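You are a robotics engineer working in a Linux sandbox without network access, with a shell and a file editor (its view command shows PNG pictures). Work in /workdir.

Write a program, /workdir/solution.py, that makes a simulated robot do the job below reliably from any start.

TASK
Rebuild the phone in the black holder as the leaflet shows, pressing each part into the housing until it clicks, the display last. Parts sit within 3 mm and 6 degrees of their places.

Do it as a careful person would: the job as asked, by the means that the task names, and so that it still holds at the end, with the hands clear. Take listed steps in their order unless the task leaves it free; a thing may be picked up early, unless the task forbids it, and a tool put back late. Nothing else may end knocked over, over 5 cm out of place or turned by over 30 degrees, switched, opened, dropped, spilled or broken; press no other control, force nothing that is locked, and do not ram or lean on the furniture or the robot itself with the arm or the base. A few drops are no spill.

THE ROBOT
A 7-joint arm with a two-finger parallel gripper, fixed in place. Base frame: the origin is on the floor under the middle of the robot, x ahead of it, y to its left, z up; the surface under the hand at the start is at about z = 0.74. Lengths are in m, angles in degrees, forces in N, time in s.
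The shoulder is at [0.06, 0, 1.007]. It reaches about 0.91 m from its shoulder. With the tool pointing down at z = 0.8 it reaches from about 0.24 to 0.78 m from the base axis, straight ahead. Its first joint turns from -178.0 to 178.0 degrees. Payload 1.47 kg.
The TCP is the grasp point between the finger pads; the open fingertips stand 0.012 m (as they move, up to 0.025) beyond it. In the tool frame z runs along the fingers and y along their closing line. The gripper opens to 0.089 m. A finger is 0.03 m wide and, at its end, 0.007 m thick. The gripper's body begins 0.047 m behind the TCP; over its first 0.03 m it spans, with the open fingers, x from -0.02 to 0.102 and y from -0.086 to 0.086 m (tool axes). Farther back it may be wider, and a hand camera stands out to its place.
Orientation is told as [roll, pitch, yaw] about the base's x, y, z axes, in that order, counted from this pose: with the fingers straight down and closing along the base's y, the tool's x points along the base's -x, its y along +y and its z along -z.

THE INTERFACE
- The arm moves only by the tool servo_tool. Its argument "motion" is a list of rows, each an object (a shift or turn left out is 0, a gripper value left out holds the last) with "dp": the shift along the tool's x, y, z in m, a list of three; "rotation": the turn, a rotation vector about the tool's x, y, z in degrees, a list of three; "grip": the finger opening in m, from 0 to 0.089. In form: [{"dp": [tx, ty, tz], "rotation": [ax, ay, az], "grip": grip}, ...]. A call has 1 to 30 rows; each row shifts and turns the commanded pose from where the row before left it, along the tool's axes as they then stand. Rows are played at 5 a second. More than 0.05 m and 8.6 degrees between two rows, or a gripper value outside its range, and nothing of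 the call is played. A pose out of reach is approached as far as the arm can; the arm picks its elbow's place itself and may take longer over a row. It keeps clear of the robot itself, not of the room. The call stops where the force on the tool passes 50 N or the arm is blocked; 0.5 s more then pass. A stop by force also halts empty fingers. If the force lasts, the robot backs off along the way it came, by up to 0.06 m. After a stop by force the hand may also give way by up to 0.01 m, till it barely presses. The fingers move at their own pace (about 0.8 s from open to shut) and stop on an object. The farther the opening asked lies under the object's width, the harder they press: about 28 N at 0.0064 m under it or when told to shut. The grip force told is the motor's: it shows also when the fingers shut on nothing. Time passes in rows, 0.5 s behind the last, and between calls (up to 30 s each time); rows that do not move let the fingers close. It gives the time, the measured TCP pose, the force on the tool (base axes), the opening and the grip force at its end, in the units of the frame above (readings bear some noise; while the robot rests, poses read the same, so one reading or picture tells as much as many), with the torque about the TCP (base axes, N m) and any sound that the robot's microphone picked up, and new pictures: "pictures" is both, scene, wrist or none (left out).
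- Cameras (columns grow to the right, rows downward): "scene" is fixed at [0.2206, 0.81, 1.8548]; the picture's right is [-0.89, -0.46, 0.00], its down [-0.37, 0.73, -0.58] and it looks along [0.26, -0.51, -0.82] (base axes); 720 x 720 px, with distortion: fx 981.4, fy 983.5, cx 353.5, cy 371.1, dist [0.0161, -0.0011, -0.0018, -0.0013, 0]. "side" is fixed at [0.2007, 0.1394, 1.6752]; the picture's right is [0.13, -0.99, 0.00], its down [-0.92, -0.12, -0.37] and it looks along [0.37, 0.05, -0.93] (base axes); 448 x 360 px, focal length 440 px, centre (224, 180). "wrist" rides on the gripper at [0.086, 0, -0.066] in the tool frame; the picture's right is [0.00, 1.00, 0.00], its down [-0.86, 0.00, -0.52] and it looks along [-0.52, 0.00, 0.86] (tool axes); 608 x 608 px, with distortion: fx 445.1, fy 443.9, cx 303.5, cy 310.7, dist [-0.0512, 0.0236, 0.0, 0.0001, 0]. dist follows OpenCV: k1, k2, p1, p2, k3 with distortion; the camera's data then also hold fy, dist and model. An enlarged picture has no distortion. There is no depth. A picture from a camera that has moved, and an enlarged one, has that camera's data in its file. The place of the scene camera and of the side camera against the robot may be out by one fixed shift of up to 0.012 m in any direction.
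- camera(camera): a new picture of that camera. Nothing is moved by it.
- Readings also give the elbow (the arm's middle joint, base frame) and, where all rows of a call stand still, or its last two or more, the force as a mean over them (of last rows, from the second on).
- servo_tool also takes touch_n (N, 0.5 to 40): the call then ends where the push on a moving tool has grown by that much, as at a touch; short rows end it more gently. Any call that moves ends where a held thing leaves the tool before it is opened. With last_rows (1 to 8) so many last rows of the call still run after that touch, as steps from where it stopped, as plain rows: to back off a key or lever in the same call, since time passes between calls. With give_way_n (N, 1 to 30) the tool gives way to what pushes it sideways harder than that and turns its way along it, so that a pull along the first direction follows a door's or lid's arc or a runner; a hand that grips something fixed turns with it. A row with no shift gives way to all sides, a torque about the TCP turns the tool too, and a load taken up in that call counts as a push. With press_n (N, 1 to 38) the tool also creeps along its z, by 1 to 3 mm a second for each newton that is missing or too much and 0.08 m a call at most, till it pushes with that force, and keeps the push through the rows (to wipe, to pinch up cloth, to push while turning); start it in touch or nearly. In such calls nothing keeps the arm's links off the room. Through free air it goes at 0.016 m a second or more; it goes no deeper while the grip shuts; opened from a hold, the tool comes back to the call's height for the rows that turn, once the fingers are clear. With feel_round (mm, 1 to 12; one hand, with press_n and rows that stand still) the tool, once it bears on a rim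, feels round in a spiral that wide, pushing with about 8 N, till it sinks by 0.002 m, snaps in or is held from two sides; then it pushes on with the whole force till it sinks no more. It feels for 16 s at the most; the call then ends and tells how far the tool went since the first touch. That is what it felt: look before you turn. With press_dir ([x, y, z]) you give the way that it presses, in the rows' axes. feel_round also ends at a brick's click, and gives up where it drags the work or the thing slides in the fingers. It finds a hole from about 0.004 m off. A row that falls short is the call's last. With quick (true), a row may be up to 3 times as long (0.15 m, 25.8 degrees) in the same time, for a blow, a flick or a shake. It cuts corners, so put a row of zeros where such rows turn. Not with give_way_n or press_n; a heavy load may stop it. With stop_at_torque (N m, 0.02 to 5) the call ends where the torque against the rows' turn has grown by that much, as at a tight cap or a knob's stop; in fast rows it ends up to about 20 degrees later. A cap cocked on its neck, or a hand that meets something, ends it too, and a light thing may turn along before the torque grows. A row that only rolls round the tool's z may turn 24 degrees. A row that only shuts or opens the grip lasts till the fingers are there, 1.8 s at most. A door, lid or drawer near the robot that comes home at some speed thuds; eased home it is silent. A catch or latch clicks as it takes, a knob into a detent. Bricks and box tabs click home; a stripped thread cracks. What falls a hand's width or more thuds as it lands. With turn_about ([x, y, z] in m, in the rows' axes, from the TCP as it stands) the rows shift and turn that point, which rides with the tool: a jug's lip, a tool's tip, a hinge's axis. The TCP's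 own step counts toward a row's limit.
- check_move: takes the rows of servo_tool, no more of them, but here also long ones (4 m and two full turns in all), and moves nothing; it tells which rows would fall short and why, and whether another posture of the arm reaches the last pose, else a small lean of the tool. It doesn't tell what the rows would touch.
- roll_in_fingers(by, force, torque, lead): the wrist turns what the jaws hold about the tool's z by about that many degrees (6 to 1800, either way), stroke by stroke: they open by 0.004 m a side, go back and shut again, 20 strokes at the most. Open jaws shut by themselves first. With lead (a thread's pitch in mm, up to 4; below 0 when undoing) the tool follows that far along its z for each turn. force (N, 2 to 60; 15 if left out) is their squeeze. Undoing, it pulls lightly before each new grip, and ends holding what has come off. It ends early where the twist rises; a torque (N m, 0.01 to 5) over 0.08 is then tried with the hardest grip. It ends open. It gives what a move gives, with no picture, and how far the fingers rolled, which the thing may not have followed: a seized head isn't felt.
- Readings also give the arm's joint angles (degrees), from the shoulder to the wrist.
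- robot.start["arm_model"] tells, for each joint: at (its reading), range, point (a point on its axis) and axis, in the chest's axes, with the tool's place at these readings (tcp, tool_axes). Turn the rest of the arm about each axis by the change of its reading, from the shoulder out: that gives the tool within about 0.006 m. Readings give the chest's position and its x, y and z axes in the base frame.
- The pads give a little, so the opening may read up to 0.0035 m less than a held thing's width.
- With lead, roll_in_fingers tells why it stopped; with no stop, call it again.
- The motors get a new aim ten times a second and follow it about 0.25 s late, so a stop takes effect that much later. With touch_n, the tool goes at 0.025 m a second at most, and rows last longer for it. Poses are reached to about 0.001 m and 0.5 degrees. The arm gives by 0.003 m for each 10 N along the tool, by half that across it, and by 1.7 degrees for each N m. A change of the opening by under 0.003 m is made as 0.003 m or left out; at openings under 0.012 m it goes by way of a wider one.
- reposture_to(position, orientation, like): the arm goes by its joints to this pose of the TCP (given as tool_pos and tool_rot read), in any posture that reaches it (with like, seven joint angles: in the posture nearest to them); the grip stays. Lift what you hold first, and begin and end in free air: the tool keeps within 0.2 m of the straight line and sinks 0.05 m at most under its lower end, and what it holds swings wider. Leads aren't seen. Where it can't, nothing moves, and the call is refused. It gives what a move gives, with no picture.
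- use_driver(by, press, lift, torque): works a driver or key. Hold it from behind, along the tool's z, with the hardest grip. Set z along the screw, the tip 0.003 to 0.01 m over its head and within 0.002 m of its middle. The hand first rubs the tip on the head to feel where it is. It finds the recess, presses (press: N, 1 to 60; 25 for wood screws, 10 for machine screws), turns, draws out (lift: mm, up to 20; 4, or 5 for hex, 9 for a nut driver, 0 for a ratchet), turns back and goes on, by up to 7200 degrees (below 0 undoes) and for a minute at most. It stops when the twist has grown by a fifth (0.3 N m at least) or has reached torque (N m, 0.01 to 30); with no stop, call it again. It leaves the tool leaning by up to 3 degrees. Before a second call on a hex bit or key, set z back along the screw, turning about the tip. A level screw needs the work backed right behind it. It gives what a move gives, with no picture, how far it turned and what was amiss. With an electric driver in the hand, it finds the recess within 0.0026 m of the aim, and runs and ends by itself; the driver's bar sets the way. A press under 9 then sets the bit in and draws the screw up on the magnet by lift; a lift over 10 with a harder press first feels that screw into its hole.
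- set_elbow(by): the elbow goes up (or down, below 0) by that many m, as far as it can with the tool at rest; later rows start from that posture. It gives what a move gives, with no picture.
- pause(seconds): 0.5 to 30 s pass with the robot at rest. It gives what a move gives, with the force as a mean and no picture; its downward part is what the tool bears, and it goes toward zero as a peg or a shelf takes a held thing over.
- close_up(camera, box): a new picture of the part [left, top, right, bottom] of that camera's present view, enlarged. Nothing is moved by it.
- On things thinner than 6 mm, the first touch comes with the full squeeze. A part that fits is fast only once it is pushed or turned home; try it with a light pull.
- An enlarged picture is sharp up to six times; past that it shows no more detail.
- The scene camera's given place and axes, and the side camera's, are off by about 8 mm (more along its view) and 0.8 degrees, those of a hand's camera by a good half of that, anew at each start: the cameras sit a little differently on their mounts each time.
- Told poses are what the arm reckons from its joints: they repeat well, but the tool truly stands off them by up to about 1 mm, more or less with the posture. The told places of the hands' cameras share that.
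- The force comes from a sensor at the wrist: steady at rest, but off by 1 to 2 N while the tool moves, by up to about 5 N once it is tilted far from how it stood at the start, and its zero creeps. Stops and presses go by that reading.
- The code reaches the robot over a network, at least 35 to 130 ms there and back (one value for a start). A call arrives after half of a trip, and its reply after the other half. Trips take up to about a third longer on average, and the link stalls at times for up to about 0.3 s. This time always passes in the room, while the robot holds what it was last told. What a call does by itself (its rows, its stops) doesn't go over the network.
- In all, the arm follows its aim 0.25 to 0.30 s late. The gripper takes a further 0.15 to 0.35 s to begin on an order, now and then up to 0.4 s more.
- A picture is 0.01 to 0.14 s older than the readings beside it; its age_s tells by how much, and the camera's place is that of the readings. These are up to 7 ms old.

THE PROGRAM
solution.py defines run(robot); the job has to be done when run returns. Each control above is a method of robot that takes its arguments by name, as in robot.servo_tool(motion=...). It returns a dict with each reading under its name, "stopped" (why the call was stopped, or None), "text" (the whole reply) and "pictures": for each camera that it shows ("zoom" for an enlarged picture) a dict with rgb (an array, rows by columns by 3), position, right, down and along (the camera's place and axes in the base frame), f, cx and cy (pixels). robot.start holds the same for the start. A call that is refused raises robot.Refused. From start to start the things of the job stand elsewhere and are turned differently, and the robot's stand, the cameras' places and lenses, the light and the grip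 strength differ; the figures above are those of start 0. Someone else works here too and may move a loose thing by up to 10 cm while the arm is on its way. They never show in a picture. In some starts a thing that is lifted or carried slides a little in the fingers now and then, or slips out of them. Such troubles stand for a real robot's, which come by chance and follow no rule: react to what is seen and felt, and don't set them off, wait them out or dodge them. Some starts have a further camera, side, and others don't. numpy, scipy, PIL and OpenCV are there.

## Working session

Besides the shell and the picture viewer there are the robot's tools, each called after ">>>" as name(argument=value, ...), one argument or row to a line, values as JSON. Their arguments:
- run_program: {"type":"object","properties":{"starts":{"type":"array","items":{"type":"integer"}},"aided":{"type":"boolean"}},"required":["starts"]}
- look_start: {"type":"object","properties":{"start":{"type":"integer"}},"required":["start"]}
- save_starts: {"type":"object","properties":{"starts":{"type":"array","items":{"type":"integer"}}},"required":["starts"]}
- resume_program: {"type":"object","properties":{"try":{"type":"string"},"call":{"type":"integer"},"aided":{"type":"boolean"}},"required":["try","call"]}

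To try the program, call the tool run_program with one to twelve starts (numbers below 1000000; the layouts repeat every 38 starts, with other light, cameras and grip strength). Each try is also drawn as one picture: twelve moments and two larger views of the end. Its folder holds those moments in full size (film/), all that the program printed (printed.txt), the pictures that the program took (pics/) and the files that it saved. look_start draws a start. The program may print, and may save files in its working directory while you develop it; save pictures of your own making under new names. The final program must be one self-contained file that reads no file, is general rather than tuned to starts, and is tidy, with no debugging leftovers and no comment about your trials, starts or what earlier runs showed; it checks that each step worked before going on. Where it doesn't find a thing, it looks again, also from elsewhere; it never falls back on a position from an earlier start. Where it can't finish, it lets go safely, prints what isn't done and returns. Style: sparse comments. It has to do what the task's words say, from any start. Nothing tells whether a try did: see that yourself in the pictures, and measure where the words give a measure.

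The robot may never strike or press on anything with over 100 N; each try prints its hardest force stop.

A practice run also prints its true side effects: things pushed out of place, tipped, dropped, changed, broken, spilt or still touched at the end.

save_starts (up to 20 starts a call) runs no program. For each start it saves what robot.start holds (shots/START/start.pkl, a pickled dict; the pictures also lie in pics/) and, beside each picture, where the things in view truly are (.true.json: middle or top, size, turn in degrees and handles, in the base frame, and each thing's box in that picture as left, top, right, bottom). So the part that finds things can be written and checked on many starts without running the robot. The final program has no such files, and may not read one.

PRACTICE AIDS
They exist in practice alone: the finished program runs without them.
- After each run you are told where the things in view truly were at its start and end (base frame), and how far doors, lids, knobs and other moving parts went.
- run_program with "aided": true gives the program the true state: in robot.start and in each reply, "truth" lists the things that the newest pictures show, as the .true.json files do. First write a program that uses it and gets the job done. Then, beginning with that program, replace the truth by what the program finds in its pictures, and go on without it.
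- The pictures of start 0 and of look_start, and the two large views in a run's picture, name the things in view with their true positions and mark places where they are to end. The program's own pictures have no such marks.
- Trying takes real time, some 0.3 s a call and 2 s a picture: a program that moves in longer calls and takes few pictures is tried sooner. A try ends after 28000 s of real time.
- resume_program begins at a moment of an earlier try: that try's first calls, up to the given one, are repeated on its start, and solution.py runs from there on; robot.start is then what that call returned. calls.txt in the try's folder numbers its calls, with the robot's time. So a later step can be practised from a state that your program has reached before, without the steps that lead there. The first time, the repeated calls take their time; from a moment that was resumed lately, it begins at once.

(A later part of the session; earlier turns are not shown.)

>>> run_program(
  starts=[2,3,4,7,8,11,14,17,18,20,25,28],
)

```text
start 2: the program ran to its end; ended at 27 s after 15 calls; force stops 0; side effects: none; picture: runs/016_start2/film.png
truly, at the start (base frame, m): phone housing middle [0.672, 0.243, 0.755], turned -109.0 degrees; main board middle [0.733, 0.385, 0.754], turned -109.0 degrees; flat battery middle [0.786, 0.413, 0.75], turned 126.0 degrees; main camera middle [0.701, -0.145, 0.754], turned -77.0 degrees; earpiece middle [0.632, -0.153, 0.754], turned -87.0 degrees; selfie camera middle [0.708, -0.2, 0.754], turned -88.0 degrees; loudspeaker middle [0.538, -0.083, 0.754], turned -78.0 degrees; charging module middle [0.546, -0.153, 0.754], turned -89.0 degrees; vibration motor middle [0.638, -0.208, 0.754], turned -83.0 degrees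; shield can middle [0.552, 0.278, 0.753], turned -107.0 degrees; display link middle [0.572, 0.33, 0.753], turned -116.0 degrees; link cover middle [0.592, 0.381, 0.752], turned -108.0 degrees; motor bracket middle [0.613, 0.437, 0.752], turned -115.0 degrees; display panel middle [0.662, -0.067, 0.752], turned -85.0 degrees; green wide plug middle [0.482, -0.463, 0.744], turned -90.0 degrees; small parts board middle [0.625, -0.134, 0.746], turned -83.0 degrees
truly, at the end (base frame, m): phone housing middle [0.672, 0.243, 0.755], turned -109.0 degrees; main board middle [0.733, 0.385, 0.754], turned -109.0 degrees; flat battery middle [0.786, 0.413, 0.75], turned 126.0 degrees; main camera middle [0.701, -0.145, 0.754], turned -77.0 degrees; earpiece middle [0.632, -0.153, 0.754], turned -87.0 degrees; selfie camera middle [0.708, -0.2, 0.754], turned -88.0 degrees; loudspeaker middle [0.538, -0.083, 0.754], turned -78.0 degrees; charging module middle [0.546, -0.153, 0.754], turned -89.0 degrees; vibration motor middle [0.638, -0.208, 0.754], turned -83.0 degrees; shield can middle [0.552, 0.278, 0.753], turned -107.0 degrees; display link middle [0.572, 0.33, 0.753], turned -116.0 degrees; link cover middle [0.592, 0.381, 0.752], turned -108.0 degrees; motor bracket middle [0.613, 0.437, 0.752], turned -115.0 degrees; display panel middle [0.662, -0.067, 0.752], turned -85.0 degrees; small parts board middle [0.625, -0.134, 0.746], turned -83.0 degrees; large parts board middle [0.657, 0.329, 0.746], turned -111.0 degrees
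over 5.7 [ 576.1   78.9 1076.7] err [ 0.25  0.15 -0.59] F [0.73 0.59 0.97] M [-0.11, 0.09, -0.01] g 88.7 0.1 [6.6, -10.2, 1.9, 118.9, 1.0, 46.4, -0.9]  
left 7.9 [528.3 238.6 984.9] err [-0.2   0.05  0.41] F [-0.06  0.62  0.73] M [-0.05, 0.04, 0.01] g 88.7 0.1 [15.6, -5.4, 11.2, 129.3, 2.5, 31.2, -2.0]  
right 11.0 [578.4 -87.8 985.9] err [ 0.41  0.23 -0.41] F [0.53 0.17 0.74] M [-0.07, 0.11, -0.02] g 88.7 0.0 [-3.3, -5.4, -6.2, 129.3, -1.2, 31.1, 0.5]  
bat 14.7 [660.7 341.6 866.4] err [-0.5   0.1  -0.24] F [-0.19  1.03  1.79] M [-0.21, 0.13, -0.06] g 88.7 0.1 [30.1, 33.0, -2.7, 111.7, -12.5, -9.7, 12.0]  
cal0 19.1 [627.6  76.  918.1] err [ 0.07  0.15 -0.13] F [-0.15  0.04 -0.14] M [-0.02, -0.03, 0.0] g 88.7 0.0 [44.6, 29.1, -45.2, 95.5, 22.1, 65.0, 84.7]  
cal1 23.0 [579.3  79.9 911.1] err [-0.03 -0.36  0.11] F [0.05 0.4  0.55] M [-0.07, 0.04, -0.01] g 88.7 0.1 [45.7, 3.8, -37.0, 130.6, 4.6, 26.4, -3.4]  
cal2 26.9 [623.9  97.3 917.6] err [ 0.13 -0.58  0.37] F [0.02 0.01 0.27] M [-0.01, 0.0, 0.0] g 88.7 0.2 [29.8, 23.5, -23.6, 96.4, 10.3, 62.1, -105.9]

start 3: the program ran to its end; ended at 26 s after 15 calls; force stops 0; side effects: none; picture: runs/016_start3/film.png
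truly, at the start (base frame, m): phone housing middle [0.444, -0.525, 0.755], turned 161.0 degrees; main board middle [0.587, -0.585, 0.754], turned 161.0 degrees; flat battery middle [0.304, -0.666, 0.742], turned 89.0 degrees; main camera middle [0.007, -0.544, 0.754], turned 159.0 degrees; earpiece middle [0.039, -0.482, 0.754], turned 149.0 degrees; selfie camera middle [-0.042, -0.519, 0.754], turned 148.0 degrees; loudspeaker middle [0.149, -0.442, 0.754], turned 158.0 degrees; charging module middle [0.087, -0.41, 0.754], turned 147.0 degrees; vibration motor middle [-0.01, -0.457, 0.754], turned 153.0 degrees; shield can middle [0.48, -0.404, 0.753], turned 163.0 degrees; display link middle [0.531, -0.424, 0.753], turned 154.0 degrees; link cover middle [0.582, -0.444, 0.752], turned 162.0 degrees; motor bracket middle [0.638, -0.466, 0.752], turned 155.0 degrees; display panel middle [0.094, -0.555, 0.752], turned 151.0 degrees
truly, at the end (base frame, m): phone housing middle [0.444, -0.525, 0.755], turned 161.0 degrees; main board middle [0.587, -0.585, 0.754], turned 161.0 degrees; flat battery middle [0.304, -0.666, 0.742], turned 89.0 degrees; main camera middle [0.007, -0.544, 0.754], turned 159.0 degrees; earpiece middle [0.039, -0.482, 0.754], turned 149.0 degrees; selfie camera middle [-0.042, -0.519, 0.754], turned 148.0 degrees; loudspeaker middle [0.149, -0.442, 0.754], turned 158.0 degrees; charging module middle [0.087, -0.41, 0.754], turned 147.0 degrees; vibration motor middle [-0.01, -0.457, 0.754], turned 153.0 degrees; shield can middle [0.48, -0.404, 0.753], turned 163.0 degrees; display link middle [0.531, -0.424, 0.753], turned 154.0 degrees; link cover middle [0.582, -0.444, 0.752], turned 162.0 degrees; motor bracket middle [0.638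, -0.466, 0.752], turned 155.0 degrees; display panel middle [0.094, -0.555, 0.752], turned 151.0 degrees; large parts board middle [0.53, -0.51, 0.746], turned 159.0 degrees; small parts board middle [0.059, -0.486, 0.746], turned 153.0 degrees
over 5.8 [ 287.8 -423.3 1076.5] err [-0.32  0.05 -0.64] F [ 0.12 -0.01 -0.51] M [-0.09, -0.02, -0.01] g 88.7 0.1 [-59.9, -18.2, -1.6, 126.3, -0.9, 47.1, 0.8]  
left 8.1 [ 421.3 -326.   985.6] err [-0.17 -0.45 -0.35] F [ 0.64  0.23 -0.51] M [-0.02, 0.03, -0.01] g 88.7 0.1 [-48.3, -12.8, 6.1, 136.7, 2.3, 31.3, -1.6]  
right 11.3 [ 133.4 -481.3  985.3] err [-0.09  0.24  0.02] F [-0.54  0.06 -0.81] M [-0.06, -0.03, 0.01] g 88.7 0.1 [-68.1, -13.0, -13.0, 136.6, -5.0, 31.2, 3.4]  
bat 13.6 [ 254.3 -530.8  859. ] err [ 0.04  0.16 -0.55] F [ 0.16  0.32 -0.6 ] M [-0.15, -0.01, -0.04] g 88.7 0.1 [-81.3, 18.4, 14.3, 140.5, 11.1, -24.1, -11.6]  
cal0 17.6 [ 303.1 -473.5  917.9] err [-0.44 -0.22  0.07] F [ 0.29 -0.02  0.25] M [0.04, 0.03, 0.0] g 88.7 0.0 [-0.1, 42.4, -79.2, 104.5, 44.2, 72.0, 69.6]  
cal1 21.5 [ 289.1 -426.3  910.9] err [-0.66  0.33  0.1 ] F [ 0.03  0.   -0.51] M [-0.02, -0.04, 0.0] g 88.7 0.1 [43.9, 14.8, -105.3, 137.8, 29.0, 28.7, -21.2]  
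cal2 25.5 [ 321.2 -463.4  918.1] err [-0.41 -0.1  -0.13] F [ 0.11 -0.23  0.05] M [0.03, 0.02, 0.0] g 88.7 0.0 [61.5, -31.6, -111.3, 105.6, -32.5, 65.6, -76.9]

start 4: the program ran to its end; ended at 27 s after 15 calls; force stops 0; side effects: none; picture: runs/016_start4/film.png
truly, at the start (base frame, m): phone housing middle [0.647, 0.33, 0.755], turned -72.0 degrees; main board middle [0.609, 0.481, 0.754], turned -72.0 degrees; flat battery middle [0.731, 0.545, 0.742], turned -159.0 degrees; main camera middle [0.549, -0.039, 0.754], turned -116.0 degrees; earpiece middle [0.49, -0.002, 0.754], turned -126.0 degrees; selfie camera middle [0.52, -0.086, 0.754], turned -127.0 degrees; loudspeaker middle [0.46, 0.111, 0.754], turned -117.0 degrees; charging module middle [0.423, 0.052, 0.754], turned -128.0 degrees; vibration motor middle [0.46, -0.048, 0.754], turned -122.0 degrees; shield can middle [0.53, 0.286, 0.753], turned -70.0 degrees; display link middle [0.515, 0.339, 0.753], turned -79.0 degrees; link cover middle [0.499, 0.391, 0.752], turned -71.0 degrees; motor bracket middle [0.483, 0.449, 0.752], turned -78.0 degrees; display panel middle [0.567, 0.046, 0.752], turned -124.0 degrees; large parts board middle [0.583, 0.39, 0.746], turned -74.0 degrees; small parts board middle [0.496, 0.018, 0.746], turned -122.0 degrees
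truly, at the end (base frame, m): phone housing middle [0.647, 0.33, 0.755], turned -72.0 degrees; main board middle [0.609, 0.481, 0.754], turned -72.0 degrees; flat battery middle [0.731, 0.545, 0.742], turned -159.0 degrees; main camera middle [0.549, -0.039, 0.754], turned -116.0 degrees; earpiece middle [0.49, -0.002, 0.754], turned -126.0 degrees; selfie camera middle [0.52, -0.086, 0.754], turned -127.0 degrees; loudspeaker middle [0.46, 0.111, 0.754], turned -117.0 degrees; charging module middle [0.423, 0.052, 0.754], turned -128.0 degrees; vibration motor middle [0.46, -0.048, 0.754], turned -122.0 degrees; shield can middle [0.53, 0.286, 0.753], turned -70.0 degrees; display link middle [0.515, 0.339, 0.753], turned -79.0 degrees; link cover middle [0.499, 0.391, 0.752], turned -71.0 degrees; motor bracket middle [0.483, 0.449, 0.752], turned -78.0 degrees; display panel middle [0.567, 0.046, 0.752], turned -124.0 degrees; large parts board middle [0.583, 0.39, 0.746], turned -74.0 degrees; small parts board middle [0.496, 0.018, 0.746], turned -122.0 degrees
over 5.8 [ 465.4  195.8 1076.1] err [-0.39  0.17 -0.23] F [1.34 2.34 0.5 ] M [-0.29, 0.18, -0.09] g 88.8 0.0 [25.2, -24.4, 0.5, 131.8, 0.3, 47.6, -0.3]  
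left 8.1 [375.3 332.5 985.4] err [ 0.04 -0.26 -0.03] F [0.7  1.98 0.12] M [-0.22, 0.13, -0.04] g 88.8 0.1 [36.8, -18.9, 9.6, 142.2, 5.5, 31.3, -3.8]  
right 11.2 [516.2  40.7 985.2] err [-0.24  0.13  0.06] F [1.8  1.77 0.25] M [-0.29, 0.26, -0.11] g 88.8 0.1 [10.8, -18.7, -5.6, 142.1, -3.1, 31.4, 2.1]  
bat 15.0 [619.4 454.4 858.8] err [ 0.11 -0.03 -0.19] F [1.99 3.49 0.56] M [-0.32, 0.26, -0.12] g 88.8 0.0 [37.0, 38.5, -0.8, 103.3, -20.2, -7.0, 18.4]  
cal0 19.3 [515.9 209.  918.1] err [-0.53 -0.07 -0.13] F [-0.23 -0.25 -0.01] M [0.0, 0.01, 0.0] g 88.8 0.0 [63.3, 11.5, -41.0, 114.4, 9.2, 57.2, 92.0]  
cal1 23.2 [469.  198.5 911. ] err [ 0.57 -0.69  0.44] F [0.97 1.71 0.07] M [-0.25, 0.16, -0.05] g 88.8 0.1 [68.8, -13.2, -43.8, 144.3, -19.9, 26.4, 14.7]  
cal2 27.1 [506.7 228.5 918.1] err [ 0.45  0.45 -0.13] F [ 0.11 -0.08  0.13] M [0.01, 0.02, 0.0] g 88.8 0.1 [80.8, 15.8, -57.7, 114.0, 15.6, 58.4, -110.2]

start 7: the program ran to its end; ended at 25 s after 15 calls; force stops 0; side effects: none; picture: runs/016_start7/film.png
truly, at the start (base frame, m): phone housing middle [0.394, -0.516, 0.755], turned -177.0 degrees; main board middle [0.549, -0.518, 0.754], turned -177.0 degrees; flat battery middle [0.157, -0.604, 0.757], turned 58.0 degrees; main camera middle [0.026, -0.647, 0.754], turned -177.0 degrees; earpiece middle [0.029, -0.577, 0.754], turned 173.0 degrees; selfie camera middle [-0.029, -0.645, 0.754], turned 172.0 degrees; loudspeaker middle [0.113, -0.496, 0.754], turned -178.0 degrees; charging module middle [0.043, -0.493, 0.754], turned 171.0 degrees; vibration motor middle [-0.026, -0.575, 0.754], turned 177.0 degrees; shield can middle [0.382, -0.391, 0.753], turned -175.0 degrees; display link middle [0.436, -0.39, 0.753],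 turned 176.0 degrees; link cover middle [0.491, -0.389, 0.752], turned -176.0 degrees; motor bracket middle [0.551, -0.388, 0.752], turned 177.0 degrees; display panel middle [0.109, -0.621, 0.752], turned 175.0 degrees; large parts board middle [0.468, -0.47, 0.746], turned -179.0 degrees; small parts board middle [0.049, -0.573, 0.746], turned 177.0 degrees
truly, at the end (base frame, m): phone housing middle [0.394, -0.516, 0.755], turned -177.0 degrees; main board middle [0.549, -0.518, 0.754], turned -177.0 degrees; flat battery middle [0.157, -0.604, 0.757], turned 58.0 degrees; main camera middle [0.026, -0.647, 0.754], turned -177.0 degrees; earpiece middle [0.029, -0.577, 0.754], turned 173.0 degrees; selfie camera middle [-0.029, -0.645, 0.754], turned 172.0 degrees; loudspeaker middle [0.113, -0.496, 0.754], turned -178.0 degrees; charging module middle [0.043, -0.493, 0.754], turned 171.0 degrees; vibration motor middle [-0.026, -0.575, 0.754], turned 177.0 degrees; shield can middle [0.382, -0.391, 0.753], turned -175.0 degrees; display link middle [0.436, -0.39, 0.753], turned 176.0 degrees; link cover middle [0.491, -0.389, 0.752], turned -176.0 degrees; motor bracket middle [0.551, -0.388, 0.752], turned 177.0 degrees; display panel middle [0.109, -0.621, 0.752], turned 175.0 degrees; small parts board middle [0.049, -0.573, 0.746], turned 177.0 degrees; large parts board middle [0.468, -0.47, 0.746], turned -179.0 degrees
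over 5.1 [ 225.2 -464.6 1077. ] err [ 0.4   0.2  -0.85] F [ 0.23 -0.03  1.16] M [0.0, 0.02, 0.0] g 88.8 0.0 [-66.9, -15.9, -3.3, 124.3, -1.2, 46.6, 0.9]  
left 7.5 [ 372.  -387.8  985.5] err [-0.28 -0.18 -0.29] F [0.24 0.33 0.38] M [-0.04, 0.02, -0.01] g 88.8 0.0 [-55.5, -10.8, 4.3, 135.0, 1.3, 30.5, -0.7]  
right 10.8 [  63.1 -498.2  985.1] err [-0.01  0.35  0.27] F [0.42 0.09 1.24] M [0.05, 0.09, -0.03] g 88.8 0.1 [-77.4, -10.8, -12.1, 134.7, -4.1, 30.9, 2.9]  
bat 12.7 [ 144.  -524.3  923.1] err [0.09 0.2  0.34] F [ 0.71 -0.18  0.75] M [0.04, 0.1, -0.02] g 88.8 0.0 [-71.7, 2.7, -9.2, 128.8, 0.8, 28.3, -0.7]  
cal0 16.5 [ 232.3 -516.4  918.2] err [ 0.01 -0.58 -0.23] F [ 0.15  0.21 -0.3 ] M [-0.04, 0.0, 0.0] g 88.8 0.1 [-63.1, 16.8, -9.4, 103.9, 3.0, 59.5, 96.7]  
cal1 20.6 [ 226.1 -468.1  911.5] err [ 0.39  0.53 -0.16] F [0.35 0.02 0.78] M [0.02, 0.07, -0.02] g 88.8 0.1 [-63.0, -2.1, -7.4, 136.5, -0.8, 25.5, 0.7]  
cal2 24.5 [ 252.4 -508.6  918.2] err [-0.1  -0.05 -0.23] F [ 0.12  0.52 -0.18] M [-0.1, -0.02, 0.0] g 88.8 0.1 [-68.3, 16.4, -1.0, 104.4, 0.1, 59.1, -98.9]

start 8: the program ran to its end; ended at 25 s after 15 calls; force stops 0; side effects: none; picture: runs/016_start8/film.png
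truly, at the start (base frame, m): phone housing middle [0.636, 0.363, 0.755], turned -93.0 degrees; main board middle [0.654, 0.517, 0.754], turned -93.0 degrees; flat battery middle [0.77, 0.13, 0.742], turned 139.0 degrees; main camera middle [0.653, 0.034, 0.754], turned -86.0 degrees; earpiece middle [0.583, 0.036, 0.754], turned -96.0 degrees; selfie camera middle [0.651, -0.021, 0.754], turned -97.0 degrees; loudspeaker middle [0.5, 0.118, 0.754], turned -87.0 degrees; charging module middle [0.498, 0.048, 0.754], turned -98.0 degrees; vibration motor middle [0.581, -0.019, 0.754], turned -92.0 degrees; shield can middle [0.51, 0.364, 0.753], turned -91.0 degrees; display link middle [0.515, 0.419, 0.753], turned -100.0 degrees; link cover middle [0.52, 0.473, 0.752], turned -92.0 degrees; motor bracket middle [0.525, 0.533, 0.752], turned -99.0 degrees; display panel middle [0.625, 0.117, 0.752], turned -94.0 degrees
truly, at the end (base frame, m): phone housing middle [0.636, 0.363, 0.755], turned -93.0 degrees; main board middle [0.654, 0.517, 0.754], turned -93.0 degrees; flat battery middle [0.77, 0.13, 0.742], turned 139.0 degrees; main camera middle [0.653, 0.034, 0.754], turned -86.0 degrees; earpiece middle [0.583, 0.036, 0.754], turned -96.0 degrees; selfie camera middle [0.651, -0.021, 0.754], turned -97.0 degrees; loudspeaker middle [0.5, 0.118, 0.754], turned -87.0 degrees; charging module middle [0.498, 0.048, 0.754], turned -98.0 degrees; vibration motor middle [0.581, -0.019, 0.754], turned -92.0 degrees; shield can middle [0.51, 0.364, 0.753], turned -91.0 degrees; display link middle [0.515, 0.419, 0.753], turned -100.0 degrees; link cover middle [0.52, 0.473, 0.752], turned -92.0 degrees; motor bracket middle [0.525, 0.533, 0.752], turned -99.0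 degrees; display panel middle [0.625, 0.117, 0.752], turned -94.0 degrees; large parts board middle [0.598, 0.442, 0.746], turned -95.0 degrees; small parts board middle [0.579, 0.056, 0.746], turned -92.0 degrees
over 5.2 [ 535.1  245.1 1076.1] err [-0.1  -0.24 -0.09] F [0.57 0.21 0.2 ] M [0.02, 0.02, -0.01] g 88.8 0.1 [28.3, -7.8, -0.9, 116.5, -0.3, 46.3, 0.2]  
left 7.5 [438.8 381.2 985.1] err [-0.26  0.11  0.16] F [0.12 0.27 0.23] M [0.0, 0.03, -0.01] g 88.8 0.0 [36.5, -3.1, 8.6, 126.7, 0.5, 31.6, -0.1]  
right 10.7 [590.3  86.9 985. ] err [-0.33  0.26  0.24] F [ 0.34 -0.31  0.15] M [0.02, 0.03, -0.01] g 88.8 0.1 [17.4, -3.2, -8.0, 127.0, -1.0, 31.1, 0.8]  
bat 12.8 [628.2 104.3 858.3] err [-0.5  -0.26 -0.1 ] F [ 0.14 -0.29  0.58] M [0.02, 0.02, 0.0] g 88.8 0.1 [4.5, 19.6, 8.0, 138.0, 8.2, -22.7, -8.4]  
cal0 16.6 [584.9 258.7 917.8] err [-0.24  0.29  0.17] F [-0.11  0.35  0.06] M [-0.02, -0.01, 0.0] g 88.8 0.0 [74.3, 44.5, -67.3, 89.9, 42.2, 74.7, 73.9]  
cal1 20.5 [538.  246.  911.4] err [-0.34  0.29 -0.32] F [ 0.   -0.09  0.07] M [0.02, 0.0, -0.01] g 88.8 0.1 [93.3, 13.3, -66.9, 126.9, 24.2, 29.6, -17.5]  
cal2 24.4 [575.5 277.6 917.8] err [-0.16  0.03  0.17] F [-0.16 -0.05  0.2 ] M [-0.01, -0.03, 0.0] g 88.8 0.1 [59.7, 29.8, -39.3, 92.1, 20.3, 65.3, -111.7]

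start 11: the program ran to its end; ended at 28 s after 15 calls; force stops 0; side effects: none; picture: runs/016_start11/film.png
truly, at the start (base frame, m): phone housing middle [0.384, -0.525, 0.755], turned -167.0 degrees; main board middle [0.537, -0.501, 0.754], turned -167.0 degrees; flat battery middle [0.607, -0.474, 0.745], turned 123.0 degrees; main camera middle [-0.012, -0.524, 0.754], turned 158.0 degrees; earpiece middle [0.021, -0.462, 0.754], turned 148.0 degrees; selfie camera middle [-0.061, -0.498, 0.754], turned 147.0 degrees; loudspeaker middle [0.131, -0.424, 0.754], turned 157.0 degrees; charging module middle [0.069, -0.392, 0.754], turned 146.0 degrees; vibration motor middle [-0.028, -0.436, 0.754], turned 152.0 degrees; shield can middle [0.351, -0.404, 0.753], turned -165.0 degrees; display link middle [0.405, -0.394, 0.753], turned -174.0 degrees; link cover middle [0.459, -0.384, 0.752], turned -166.0 degrees; motor bracket middle [0.518, -0.372, 0.752], turned -173.0 degrees; display panel middle [0.075, -0.536, 0.752], turned 150.0 degrees; small parts board middle [0.041, -0.467, 0.746], turned 152.0 degrees; red cased phone middle [-0.375, -0.576, 0.797], turned -180.0 degrees
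truly, at the end (base frame, m): phone housing middle [0.384, -0.525, 0.755], turned -167.0 degrees; main board middle [0.537, -0.501, 0.754], turned -167.0 degrees; flat battery middle [0.607, -0.474, 0.745], turned 123.0 degrees; main camera middle [-0.012, -0.524, 0.754], turned 158.0 degrees; earpiece middle [0.021, -0.462, 0.754], turned 148.0 degrees; selfie camera middle [-0.061, -0.498, 0.754], turned 147.0 degrees; loudspeaker middle [0.131, -0.424, 0.754], turned 157.0 degrees; charging module middle [0.069, -0.392, 0.754], turned 146.0 degrees; vibration motor middle [-0.028, -0.436, 0.754], turned 152.0 degrees; shield can middle [0.351, -0.404, 0.753], turned -165.0 degrees; display link middle [0.405, -0.394, 0.753], turned -174.0 degrees; link cover middle [0.459, -0.384, 0.752], turned -166.0 degrees; motor bracket middle [0.518, -0.372, 0.752], turned -173.0 degrees; display panel middle [0.075, -0.536, 0.752], turned 150.0 degrees; large parts board middle [0.449, -0.467, 0.746], turned -169.0 degrees; small parts board middle [0.041, -0.467, 0.746], turned 152.0 degrees
over 4.3 [ 223.9 -402.1 1076.4] err [-0.18  0.14 -0.46] F [-0.27 -0.4   0.75] M [0.05, -0.06, 0.0] g 88.8 0.0 [-66.1, -27.6, -1.5, 134.1, -0.9, 48.6, 0.6]  
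left 6.8 [ 365.4 -321.1  985.3] err [-0.08 -0.47  0.02] F [ 0.15 -0.36  0.62] M [0.07, 0.0, 0.01] g 88.8 0.0 [-52.4, -21.8, 6.0, 144.6, 3.6, 32.2, -2.4]  
right 10.0 [  66.6 -443.1  985.8] err [ 0.14  0.25 -0.43] F [-0.43 -0.38  0.87] M [0.03, -0.02, -0.01] g 88.8 0.0 [-79.8, -22.0, -9.2, 144.7, -6.7, 32.1, 4.8]  
bat 14.5 [ 498.3 -379.2  862.3] err [ 0.12 -0.46 -0.89] F [ 0.02 -1.    0.92] M [0.12, 0.01, 0.05] g 88.8 0.1 [-61.8, 21.4, 28.1, 136.0, 28.1, -23.5, -29.4]  
cal0 19.6 [ 233.5 -453.4  918.3] err [-0.17 -0.13 -0.33] F [0.27 0.36 0.37] M [-0.05, 0.05, 0.0] g 88.8 0.1 [6.0, 41.2, -89.0, 115.5, 44.4, 70.2, 67.0]  
cal1 23.7 [ 225.5 -406.1  911.2] err [0.62 0.17 0.24] F [-0.04 -0.12  0.83] M [0.07, 0.05, -0.03] g 88.8 0.0 [52.0, 25.0, -118.9, 145.4, 41.2, 32.8, -30.1]  
cal2 27.7 [ 253.1 -445.5  918.1] err [-0.31  0.19 -0.13] F [-0.12 -0.03  0.2 ] M [-0.03, 0.01, -0.01] g 88.8 0.0 [53.4, -12.1, -117.0, 118.3, -13.2, 56.6, -89.2]

start 14: the program ran to its end; ended at 28 s after 15 calls; force stops 0; side effects: none; picture: runs/016_start14/film.png
truly, at the start (base frame, m): phone housing middle [0.566, 0.354, 0.755], turned -81.0 degrees; main board middle [0.553, 0.509, 0.754], turned -81.0 degrees; flat battery middle [0.541, 0.52, 0.756], turned 132.0 degrees; main camera middle [0.605, -0.014, 0.754], turned -82.0 degrees; earpiece middle [0.535, -0.017, 0.754], turned -92.0 degrees; selfie camera middle [0.607, -0.069, 0.754], turned -93.0 degrees; loudspeaker middle [0.447, 0.059, 0.754], turned -83.0 degrees; charging module middle [0.449, -0.01, 0.754], turned -94.0 degrees; vibration motor middle [0.537, -0.072, 0.754], turned -88.0 degrees; shield can middle [0.443, 0.33, 0.753], turned -79.0 degrees; display link middle [0.437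, 0.384, 0.753], turned -88.0 degrees; link cover middle [0.43, 0.439, 0.752], turned -80.0 degrees; motor bracket middle [0.423, 0.499, 0.752], turned -87.0 degrees; display panel middle [0.571, 0.067, 0.752], turned -90.0 degrees; large parts board middle [0.512, 0.424, 0.746], turned -83.0 degrees; phone clip middle [0.516, 0.638, 0.788], turned -90.0 degrees
truly, at the end (base frame, m): phone housing middle [0.566, 0.354, 0.755], turned -81.0 degrees; main board middle [0.553, 0.509, 0.754], turned -81.0 degrees; flat battery middle [0.541, 0.52, 0.756], turned 132.0 degrees; main camera middle [0.605, -0.014, 0.754], turned -82.0 degrees; earpiece middle [0.535, -0.017, 0.754], turned -92.0 degrees; selfie camera middle [0.607, -0.069, 0.754], turned -93.0 degrees; loudspeaker middle [0.447, 0.059, 0.754], turned -83.0 degrees; charging module middle [0.449, -0.01, 0.754], turned -94.0 degrees; vibration motor middle [0.537, -0.072, 0.754], turned -88.0 degrees; shield can middle [0.443, 0.33, 0.753], turned -79.0 degrees; display link middle [0.437, 0.384, 0.753], turned -88.0 degrees; link cover middle [0.43, 0.439, 0.752], turned -80.0 degrees; motor bracket middle [0.423, 0.499, 0.752], turned -87.0 degrees; display panel middle [0.571, 0.067, 0.752], turned -90.0 degrees; small parts board middle [0.529, 0.003, 0.746], turned -88.0 degrees; large parts board middle [0.512, 0.424, 0.746], turned -83.0 degrees
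over 5.2 [ 464.5  170.4 1076.5] err [ 0.02  0.14 -0.48] F [ 0.04 -0.04 -0.3 ] M [0.02, -0.04, 0.01] g 88.8 0.0 [22.4, -26.6, 0.3, 133.3, 0.5, 48.4, -0.6]  
left 7.6 [381.4 310.9 985.8] err [-0.05 -0.44 -0.51] F [-0.2   0.24 -0.56] M [0.04, -0.04, -0.01] g 88.8 0.1 [34.5, -21.1, 9.5, 143.9, 5.9, 32.0, -4.0]  
right 10.9 [507.   13.2 985.7] err [-0.06  0.31 -0.41] F [ 0.13 -0.47 -0.39] M [0.02, -0.04, 0.01] g 88.8 0.0 [7.5, -20.8, -5.8, 143.7, -3.2, 32.2, 2.2]  
bat 14.5 [443.4 414.8 873.1] err [ 0.5  -0.21 -0.23] F [ 0.02  0.02 -0.45] M [0.06, -0.04, 0.01] g 88.8 0.1 [38.8, 15.4, 11.1, 140.7, 10.3, -21.1, -9.9]  
cal0 19.4 [515.8 180.2 918.5] err [ 0.21 -0.33 -0.53] F [-0.09 -0.13 -0.08] M [0.02, -0.01, 0.0] g 88.8 0.1 [95.0, 40.0, -87.3, 114.3, 43.4, 70.0, 67.7]  
cal1 23.4 [468.  172.  911.2] err [0.35 0.02 0.14] F [-0.1  -0.16 -0.32] M [0.03, -0.02, 0.01] g 88.8 0.0 [141.7, 24.1, -117.9, 144.6, 40.0, 32.4, -28.7]  
cal2 27.4 [507.3 199.8 918.4] err [-0.45 -0.01 -0.43] F [-0.12 -0.3   0.04] M [0.03, 0.0, 0.0] g 88.8 0.0 [144.0, -14.5, -116.2, 116.7, -15.3, 57.8, -87.4]

start 17: the program ran to its end; ended at 26 s after 15 calls; force stops 0; side effects: none; picture: runs/016_start17/film.png
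truly, at the start (base frame, m): phone housing middle [0.631, 0.267, 0.755], turned -100.0 degrees; main board middle [0.667, 0.418, 0.754], turned -100.0 degrees; flat battery middle [0.505, 0.265, 0.752], turned 80.0 degrees; main camera middle [0.597, -0.124, 0.754], turned -112.0 degrees; earpiece middle [0.535, -0.092, 0.754], turned -122.0 degrees; selfie camera middle [0.571, -0.173, 0.754], turned -123.0 degrees; loudspeaker middle [0.496, 0.018, 0.754], turned -113.0 degrees; charging module middle [0.464, -0.044, 0.754], turned -124.0 degrees; vibration motor middle [0.509, -0.141, 0.754], turned -118.0 degrees; shield can middle [0.507, 0.282, 0.755], turned -97.0 degrees; display link middle [0.518, 0.336, 0.753], turned -107.0 degrees; link cover middle [0.529, 0.39, 0.752], turned -99.0 degrees; motor bracket middle [0.541, 0.449, 0.752], turned -106.0 degrees; display panel middle [0.608, -0.038, 0.752], turned -120.0 degrees; large parts board middle [0.602, 0.35, 0.746], turned -102.0 degrees
truly, at the end (base frame, m): phone housing middle [0.631, 0.267, 0.755], turned -100.0 degrees; main board middle [0.667, 0.418, 0.754], turned -100.0 degrees; flat battery middle [0.505, 0.265, 0.752], turned 80.0 degrees; main camera middle [0.597, -0.124, 0.754], turned -112.0 degrees; earpiece middle [0.535, -0.092, 0.754], turned -122.0 degrees; selfie camera middle [0.571, -0.173, 0.754], turned -123.0 degrees; loudspeaker middle [0.496, 0.018, 0.754], turned -113.0 degrees; charging module middle [0.464, -0.044, 0.754], turned -124.0 degrees; vibration motor middle [0.509, -0.141, 0.754], turned -118.0 degrees; shield can middle [0.507, 0.282, 0.755], turned -97.0 degrees; display link middle [0.518, 0.336, 0.753], turned -107.0 degrees; link cover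 middle [0.529, 0.39, 0.752], turned -99.0 degrees; display panel middle [0.608, -0.038, 0.752], turned -120.0 degrees; small parts board middle [0.539, -0.072, 0.746], turned -118.0 degrees; large parts board middle [0.602, 0.35, 0.746], turned -102.0 degrees; phone leaflet middle [0.876, 0.055, 0.873], turned -86.0 degrees
over 5.5 [ 498.7  116.6 1076.2] err [-0.41 -0.2  -0.35] F [0.26 0.08 0.44] M [0.0, -0.01, 0.0] g 88.8 0.1 [16.2, -23.5, -1.2, 130.8, -0.6, 47.9, 0.6]  
left 7.9 [436.3 267.8 985.3] err [ 0.08 -0.27  0.1 ] F [0.12 0.28 0.19] M [0.03, 0.04, 0.02] g 88.8 0.0 [27.6, -17.9, 7.8, 141.3, 4.0, 31.5, -2.7]  
right 11.0 [519.6 -45.6 984.8] err [-0.14 -0.17  0.55] F [ 0.11 -0.45  0.22] M [0.03, 0.01, 0.02] g 88.8 0.1 [2.2, -18.0, -7.8, 141.6, -4.4, 31.1, 3.1]  
bat 13.9 [435.4 223.4 917.9] err [-0.29  0.13  0.41] F [-0.04  0.32  0.03] M [0.01, 0.02, 0.0] g 88.8 0.1 [24.0, -14.1, 6.9, 147.6, 3.6, 26.6, -2.7]  
cal0 18.2 [551.  119.4 917.7] err [-0.29 -0.1   0.27] F [-0.18 -0.17  0.07] M [0.04, -0.03, 0.01] g 88.8 0.1 [6.9, 9.6, 7.1, 113.6, -1.6, 56.9, 100.1]  
cal1 22.0 [502.1 116.8 910.9] err [-0.54  0.48  0.14] F [-0.03  0.03  0.28] M [0.0, 0.02, 0.0] g 88.8 0.0 [10.8, -9.3, 4.1, 144.4, 1.0, 24.8, -0.6]  
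cal2 26.2 [545.4 139.5 917.2] err [-0.38 -0.18  0.77] F [-0.1  -0.11  0.07] M [0.03, -0.04, 0.0] g 88.8 0.0 [14.9, 9.5, 1.2, 113.8, -0.4, 56.6, -98.4]

start 18: the program ran to its end; ended at 28 s after 15 calls; force stops 0; side effects: none; picture: runs/016_start18/film.png
truly, at the start (base frame, m): phone housing middle [0.695, 0.247, 0.755], turned -96.0 degrees; main board middle [0.721, 0.4, 0.754], turned -96.0 degrees; flat battery middle [0.714, 0.506, 0.742], turned -87.0 degrees; main camera middle [0.69, -0.052, 0.754], turned -53.0 degrees; earpiece middle [0.63, -0.088, 0.754], turned -63.0 degrees; selfie camera middle [0.718, -0.099, 0.754], turned -64.0 degrees; loudspeaker middle [0.516, -0.063, 0.754], turned -54.0 degrees; charging module middle [0.552, -0.123, 0.754], turned -65.0 degrees; vibration motor middle [0.658, -0.135, 0.754], turned -59.0 degrees; shield can middle [0.569, 0.255, 0.753], turned -94.0 degrees; display link middle [0.577, 0.31, 0.753], turned -103.0 degrees; link cover middle [0.585, 0.364, 0.752], turned -95.0 degrees; motor bracket middle [0.593, 0.423, 0.752], turned -102.0 degrees; display panel middle [0.622, 0.003, 0.752], turned -61.0 degrees; small parts board middle [0.615, -0.073, 0.746], turned -59.0 degrees
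truly, at the end (base frame, m): phone housing middle [0.695, 0.247, 0.755], turned -96.0 degrees; main board middle [0.721, 0.4, 0.754], turned -96.0 degrees; flat battery middle [0.714, 0.506, 0.742], turned -87.0 degrees; main camera middle [0.69, -0.052, 0.754], turned -53.0 degrees; earpiece middle [0.63, -0.088, 0.754], turned -63.0 degrees; selfie camera middle [0.718, -0.099, 0.754], turned -64.0 degrees; loudspeaker middle [0.516, -0.063, 0.754], turned -54.0 degrees; charging module middle [0.552, -0.123, 0.754], turned -65.0 degrees; vibration motor middle [0.658, -0.135, 0.754], turned -59.0 degrees; shield can middle [0.569, 0.255, 0.753], turned -94.0 degrees; display link middle [0.577, 0.31, 0.753], turned -103.0 degrees; link cover middle [0.585, 0.364, 0.752], turned -95.0 degrees; motor bracket middle [0.593, 0.423, 0.752], turned -102.0 degrees; display panel middle [0.622, 0.003, 0.752], turned -61.0 degrees; large parts board middle [0.661, 0.328, 0.746], turned -98.0 degrees; small parts board middle [0.615, -0.073, 0.746], turned -59.0 degrees
over 5.7 [ 585.3  131.4 1076.3] err [ 0.34 -0.07 -0.11] F [0.69 0.2  0.25] M [-0.02, -0.01, -0.01] g 88.8 0.0 [13.9, -6.5, 0.1, 115.3, 0.0, 46.2, 0.1]  
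left 8.1 [521.9 286.2 985.2] err [-0.4  -0.01 -0.02] F [0.05 0.34 0.16] M [0.0, 0.07, 0.01] g 88.8 0.0 [22.4, -2.1, 9.3, 125.8, 0.9, 31.1, -0.8]  
right 11.2 [602.8 -35.1 985.7] err [ 0.31 -0.09 -0.24] F [ 0.27 -0.12  0.15] M [-0.02, 0.07, -0.02] g 88.8 0.0 [4.1, -1.9, -7.7, 125.3, -0.9, 31.8, 0.7]  
bat 15.0 [600.7 418.3 858.4] err [0.16 0.03 0.42] F [0.36 0.63 0.39] M [-0.04, 0.03, -0.02] g 88.8 0.1 [39.0, 33.1, -3.1, 113.8, -9.0, -12.0, 9.0]  
cal0 19.8 [636.9 133.6 917.9] err [-0.5  -0.17  0.07] F [ 0.    0.13 -0.07] M [-0.05, 0.02, 0.0] g 88.8 0.1 [48.8, 34.1, -46.7, 89.5, 26.0, 67.8, 83.0]  
cal1 23.7 [588.6 132.1 911.6] err [ 0.46  0.05 -0.24] F [0.24 0.05 0.08] M [-0.02, 0.03, 0.0] g 88.8 0.1 [48.1, 7.7, -34.3, 126.3, 8.0, 27.5, -5.7]  
cal2 27.7 [631.5 154.  917.8] err [ 0.03 -0.04  0.17] F [ 0.17  0.12 -0.08] M [-0.01, 0.08, -0.01] g 88.8 0.0 [30.4, 27.0, -19.0, 90.5, 9.4, 64.2, -104.9]

start 20: the program ran to its end; ended at 26 s after 15 calls; force stops 0; side effects: none; picture: runs/016_start20/film.png
truly, at the start (base frame, m): phone housing middle [0.668, 0.33, 0.755], turned -87.0 degrees; main board middle [0.67, 0.485, 0.754], turned -87.0 degrees; flat battery middle [0.694, 0.447, 0.75], turned 82.0 degrees; main camera middle [0.685, -0.006, 0.754], turned -60.0 degrees; earpiece middle [0.621, -0.034, 0.754], turned -70.0 degrees; selfie camera middle [0.707, -0.057, 0.754], turned -71.0 degrees; loudspeaker middle [0.511, 0.005, 0.754], turned -61.0 degrees; charging module middle [0.539, -0.059, 0.754], turned -72.0 degrees; vibration motor middle [0.643, -0.085, 0.754], turned -66.0 degrees; shield can middle [0.543, 0.319, 0.753], turned -85.0 degrees; display link middle [0.542, 0.374, 0.753], turned -94.0 degrees; link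 cover middle [0.541, 0.429, 0.752], turned -86.0 degrees; motor bracket middle [0.54, 0.488, 0.752], turned -93.0 degrees; display panel middle [0.625, 0.057, 0.752], turned -68.0 degrees; phone clip middle [0.516, 0.638, 0.788], turned -90.0 degrees; large parts board middle [0.621, 0.405, 0.746], turned -89.0 degrees
truly, at the end (base frame, m): phone housing middle [0.668, 0.33, 0.755], turned -87.0 degrees; main board middle [0.67, 0.485, 0.754], turned -87.0 degrees; flat battery middle [0.694, 0.447, 0.75], turned 82.0 degrees; main camera middle [0.685, -0.006, 0.754], turned -60.0 degrees; earpiece middle [0.621, -0.034, 0.754], turned -70.0 degrees; selfie camera middle [0.707, -0.057, 0.754], turned -71.0 degrees; loudspeaker middle [0.511, 0.005, 0.754], turned -61.0 degrees; charging module middle [0.539, -0.059, 0.754], turned -72.0 degrees; vibration motor middle [0.643, -0.085, 0.754], turned -66.0 degrees; shield can middle [0.543, 0.319, 0.753], turned -85.0 degrees; display link middle [0.542, 0.374, 0.753], turned -94.0 degrees; link cover middle [0.541, 0.429, 0.752], turned -86.0 degrees; motor bracket middle [0.54, 0.488, 0.752], turned -93.0 degrees; display panel middle [0.625, 0.057, 0.752], turned -68.0 degrees; small parts board middle [0.608, -0.018, 0.746], turned -66.0 degrees; phone leaflet middle [0.879, 0.19, 0.873], turned -90.0 degrees
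over 5.2 [ 558.4  128.5 1076.3] err [-0.65  0.17 -0.57] F [0.25 0.11 0.1 ] M [0.0, -0.04, -0.02] g 88.7 0.1 [16.5, -11.7, -1.8, 120.5, -0.6, 46.1, 0.3]  
left 7.4 [495.7 282.9 985.4] err [ 0.16 -0.22  0.02] F [-0.57  0.36 -0.13] M [-0.01, -0.08, -0.01] g 88.7 0.1 [25.4, -6.5, 7.5, 130.4, 1.6, 31.2, -0.9]  
right 10.5 [577.7 -36.6 985.2] err [-0.38  0.24 -0.01] F [ 0.33 -0.21  0.08] M [-0.01, 0.02, -0.01] g 88.7 0.0 [5.5, -6.7, -9.4, 130.6, -2.0, 31.1, 1.4]  
bat 13.9 [576.6 364.2 865.8] err [-0.53  0.02  0.57] F [-1.02  0.26  0.39] M [-0.01, -0.1, -0.06] g 88.7 0.1 [36.3, 25.0, -2.0, 126.3, -4.1, -16.3, 3.9]  
cal0 18.3 [610.2 131.  917.8] err [0.04 0.66 0.17] F [ 0.03 -0.13 -0.31] M [0.03, 0.02, -0.01] g 88.7 0.0 [59.6, 33.0, -57.4, 97.0, 29.8, 66.7, 79.7]  
cal1 22.1 [562.5 129.7 911.7] err [ 0.31  0.04 -0.4 ] F [-0.02 -0.04 -0.14] M [0.01, 0.0, 0.01] g 88.7 0.0 [66.7, 3.0, -52.2, 131.9, 4.9, 26.2, -3.4]  
cal2 26.0 [605.6 152.3 918.1] err [ 0.26  0.26 -0.13] F [-0.12 -0.17 -0.33] M [0.04, -0.04, 0.0] g 88.7 0.0 [44.3, 24.0, -33.7, 98.1, 14.6, 62.1, -108.5]

start 25: the program ran to its end; ended at 25 s after 15 calls; force stops 0; side effects: none; picture: runs/016_start25/film.png
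truly, at the start (base frame, m): phone housing middle [0.59, 0.342, 0.755], turned -69.0 degrees; main board middle [0.543, 0.49, 0.754], turned -69.0 degrees; flat battery middle [0.604, 0.14, 0.756], turned -6.0 degrees; main camera middle [0.7, -0.025, 0.754], turned -84.0 degrees; earpiece middle [0.63, -0.025, 0.754], turned -94.0 degrees; selfie camera middle [0.7, -0.08, 0.754], turned -95.0 degrees; loudspeaker middle [0.545, 0.055, 0.754], turned -85.0 degrees; charging module middle [0.545, -0.015, 0.754], turned -96.0 degrees; vibration motor middle [0.63, -0.08, 0.754], turned -90.0 degrees; shield can middle [0.475, 0.291, 0.753], turned -67.0 degrees; display link middle [0.457, 0.343, 0.753], turned -76.0 degrees; link cover middle [0.439, 0.395, 0.752], turned -68.0 degrees; motor bracket middle [0.419, 0.451, 0.752], turned -75.0 degrees; display panel middle [0.67, 0.057, 0.752], turned -92.0 degrees; large parts board middle [0.523, 0.398, 0.746], turned -71.0 degrees; small parts board middle [0.625, -0.005, 0.746], turned -90.0 degrees
truly, at the end (base frame, m): phone housing middle [0.59, 0.342, 0.755], turned -69.0 degrees; main board middle [0.543, 0.49, 0.754], turned -69.0 degrees; flat battery middle [0.604, 0.14, 0.756], turned -6.0 degrees; main camera middle [0.7, -0.025, 0.754], turned -84.0 degrees; earpiece middle [0.63, -0.025, 0.754], turned -94.0 degrees; selfie camera middle [0.7, -0.08, 0.754], turned -95.0 degrees; loudspeaker middle [0.545, 0.055, 0.754], turned -85.0 degrees; charging module middle [0.545, -0.015, 0.754], turned -96.0 degrees; vibration motor middle [0.63, -0.08, 0.754], turned -90.0 degrees; shield can middle [0.475, 0.291, 0.753], turned -67.0 degrees; display link middle [0.457, 0.343, 0.753], turned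 -76.0 degrees; link cover middle [0.439, 0.395, 0.752], turned -68.0 degrees; motor bracket middle [0.419, 0.451, 0.752], turned -75.0 degrees; display panel middle [0.67, 0.057, 0.752], turned -92.0 degrees; large parts board middle [0.523, 0.398, 0.746], turned -71.0 degrees; small parts board middle [0.625, -0.005, 0.746], turned -90.0 degrees
over 5.8 [ 483.   181.  1076.5] err [-0.54  0.03 -0.74] F [-0.07 -0.16 -0.07] M [0.02, -0.04, 0.01] g 88.8 0.1 [24.4, -22.4, -1.1, 130.0, -0.7, 47.4, 0.5]  
left 8.1 [398.5 321.6 985.7] err [-0.66 -0.46 -0.69] F [-0.16 -0.02 -0.29] M [0.06, -0.03, 0.01] g 88.8 0.1 [35.4, -17.0, 8.1, 140.6, 4.0, 31.1, -2.7]  
right 11.3 [527.1  23.1 985.6] err [-0.02  0.24 -0.28] F [-0.09 -0.32 -0.25] M [0.01, -0.03, 0.01] g 88.8 0.0 [10.2, -16.7, -7.2, 140.3, -4.2, 31.3, 3.1]  
bat 13.2 [525.4 119.6 922.6] err [-0.16  0.17 -0.29] F [ 0.09  0.13 -0.41] M [0.03, -0.02, 0.01] g 88.8 0.1 [16.8, -6.2, -2.3, 139.0, -1.1, 27.2, 0.9]  
cal0 17.0 [534.6 191.8 918.5] err [-0.41 -0.21 -0.53] F [-0.17  0.31  0.04] M [-0.02, -0.02, 0.0] g 88.8 0.0 [19.2, 10.8, 3.0, 111.9, -0.9, 57.5, 99.4]  
cal1 21.0 [487.  182.8 911.2] err [ 0.27 -0.05  0.12] F [-0.19 -0.08  0.01] M [0.02, 0.01, 0.01] g 88.8 0.0 [21.3, -8.0, 1.9, 143.0, 0.4, 24.9, -0.3]  
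cal2 24.9 [526.1 211.2 918.3] err [-0.01  0.09 -0.33] F [-0.11  0.12  0.09] M [0.0, -0.01, 0.0] g 88.8 0.0 [23.6, 10.6, 0.8, 112.2, -0.2, 57.1, -98.6]

start 28: the program ran to its end; ended at 27 s after 15 calls; force stops 0; side effects: none; picture: runs/016_start28/film.png
truly, at the start (base frame, m): phone housing middle [0.712, 0.338, 0.755], turned -58.0 degrees; main board middle [0.64, 0.475, 0.754], turned -58.0 degrees; flat battery middle [0.626, 0.501, 0.751], turned 110.0 degrees; main camera middle [0.718, -0.121, 0.754], turned -91.0 degrees; earpiece middle [0.648, -0.112, 0.754], turned -101.0 degrees; selfie camera middle [0.71, -0.176, 0.754], turned -102.0 degrees; loudspeaker middle [0.574, -0.022, 0.754], turned -92.0 degrees; charging module middle [0.565, -0.092, 0.754], turned -103.0 degrees; vibration motor middle [0.641, -0.167, 0.754], turned -97.0 degrees; shield can middle [0.608, 0.267, 0.753], turned -56.0 degrees; display link middle [0.581, 0.315, 0.753], turned -65.0 degrees; link cover middle [0.554, 0.363, 0.752], turned -57.0 degrees; motor bracket middle [0.524, 0.415, 0.752], turned -64.0 degrees; display panel middle [0.698, -0.036, 0.752], turned -99.0 degrees; phone clip middle [0.566, 0.588, 0.788], turned -90.0 degrees; red button middle [0.57, 0.636, 0.749], turned -90.0 degrees
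truly, at the end (base frame, m): phone housing middle [0.712, 0.338, 0.755], turned -58.0 degrees; main board middle [0.64, 0.475, 0.754], turned -58.0 degrees; flat battery middle [0.626, 0.501, 0.751], turned 110.0 degrees; main camera middle [0.718, -0.121, 0.754], turned -91.0 degrees; earpiece middle [0.648, -0.112, 0.754], turned -101.0 degrees; selfie camera middle [0.71, -0.176, 0.754], turned -102.0 degrees; loudspeaker middle [0.574, -0.022, 0.754], turned -92.0 degrees; charging module middle [0.565, -0.092, 0.754], turned -103.0 degrees; vibration motor middle [0.641, -0.167, 0.754], turned -97.0 degrees; shield can middle [0.608, 0.267, 0.753], turned -56.0 degrees; display link middle [0.581, 0.315, 0.753], turned -65.0 degrees; link cover middle [0.554, 0.363, 0.752], turned -57.0 degrees; motor bracket middle [0.524, 0.415, 0.752], turned -64.0 degrees; display panel middle [0.698, -0.036, 0.752], turned -99.0 degrees; small parts board middle [0.646, -0.092, 0.746], turned -97.0 degrees; large parts board middle [0.636, 0.381, 0.746], turned -60.0 degrees
over 5.2 [ 572.1  104.  1076. ] err [-0.34 -0.48 -0.09] F [0.33 0.18 0.32] M [-0.02, 0.02, -0.01] g 88.7 0.1 [12.1, -10.1, -0.6, 118.9, 0.0, 46.2, 0.3]  
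left 7.5 [517.5 260.9 985.5] err [0.37 0.05 0.01] F [0.   0.66 0.  ] M [-0.03, -0.02, -0.01] g 88.7 0.1 [20.9, -5.3, 8.7, 129.2, 1.2, 30.8, -0.8]  
right 10.6 [582.8 -63.4 985.4] err [0.29 0.63 0.08] F [-0.01  0.    0.  ] M [-0.01, -0.06, -0.01] g 88.7 0.0 [1.7, -5.3, -8.5, 129.2, -1.4, 31.0, 0.8]  
bat 14.4 [518.5 405.5 867.2] err [-0.34  0.26  0.2 ] F [-0.25  0.79  0.05] M [-0.04, -0.04, -0.03] g 88.7 0.1 [41.9, 22.3, -0.3, 130.9, 0.2, -18.3, -0.2]  
cal0 19.1 [623.7 102.7 918.1] err [ 0.35  0.58 -0.13] F [-0.04  0.04 -0.05] M [0.01, -0.02, 0.0] g 88.7 0.1 [58.0, 36.7, -61.2, 95.0, 34.2, 68.7, 77.4]  
cal1 23.0 [575.6 103.9 911. ] err [-0.28  0.31  0.13] F [-0.03  0.2  -0.02] M [-0.03, 0.02, -0.01] g 88.7 0.1 [68.7, 5.7, -57.4, 130.4, 9.8, 26.6, -6.9]  
cal2 27.1 [619.6 124.1 917.4] err [ 0.07 -0.41  0.57] F [-0.13  0.24  0.13] M [-0.02, 0.02, 0.0] g 88.7 0.0 [42.9, 26.5, -36.7, 95.8, 17.3, 63.5, -110.0]
```

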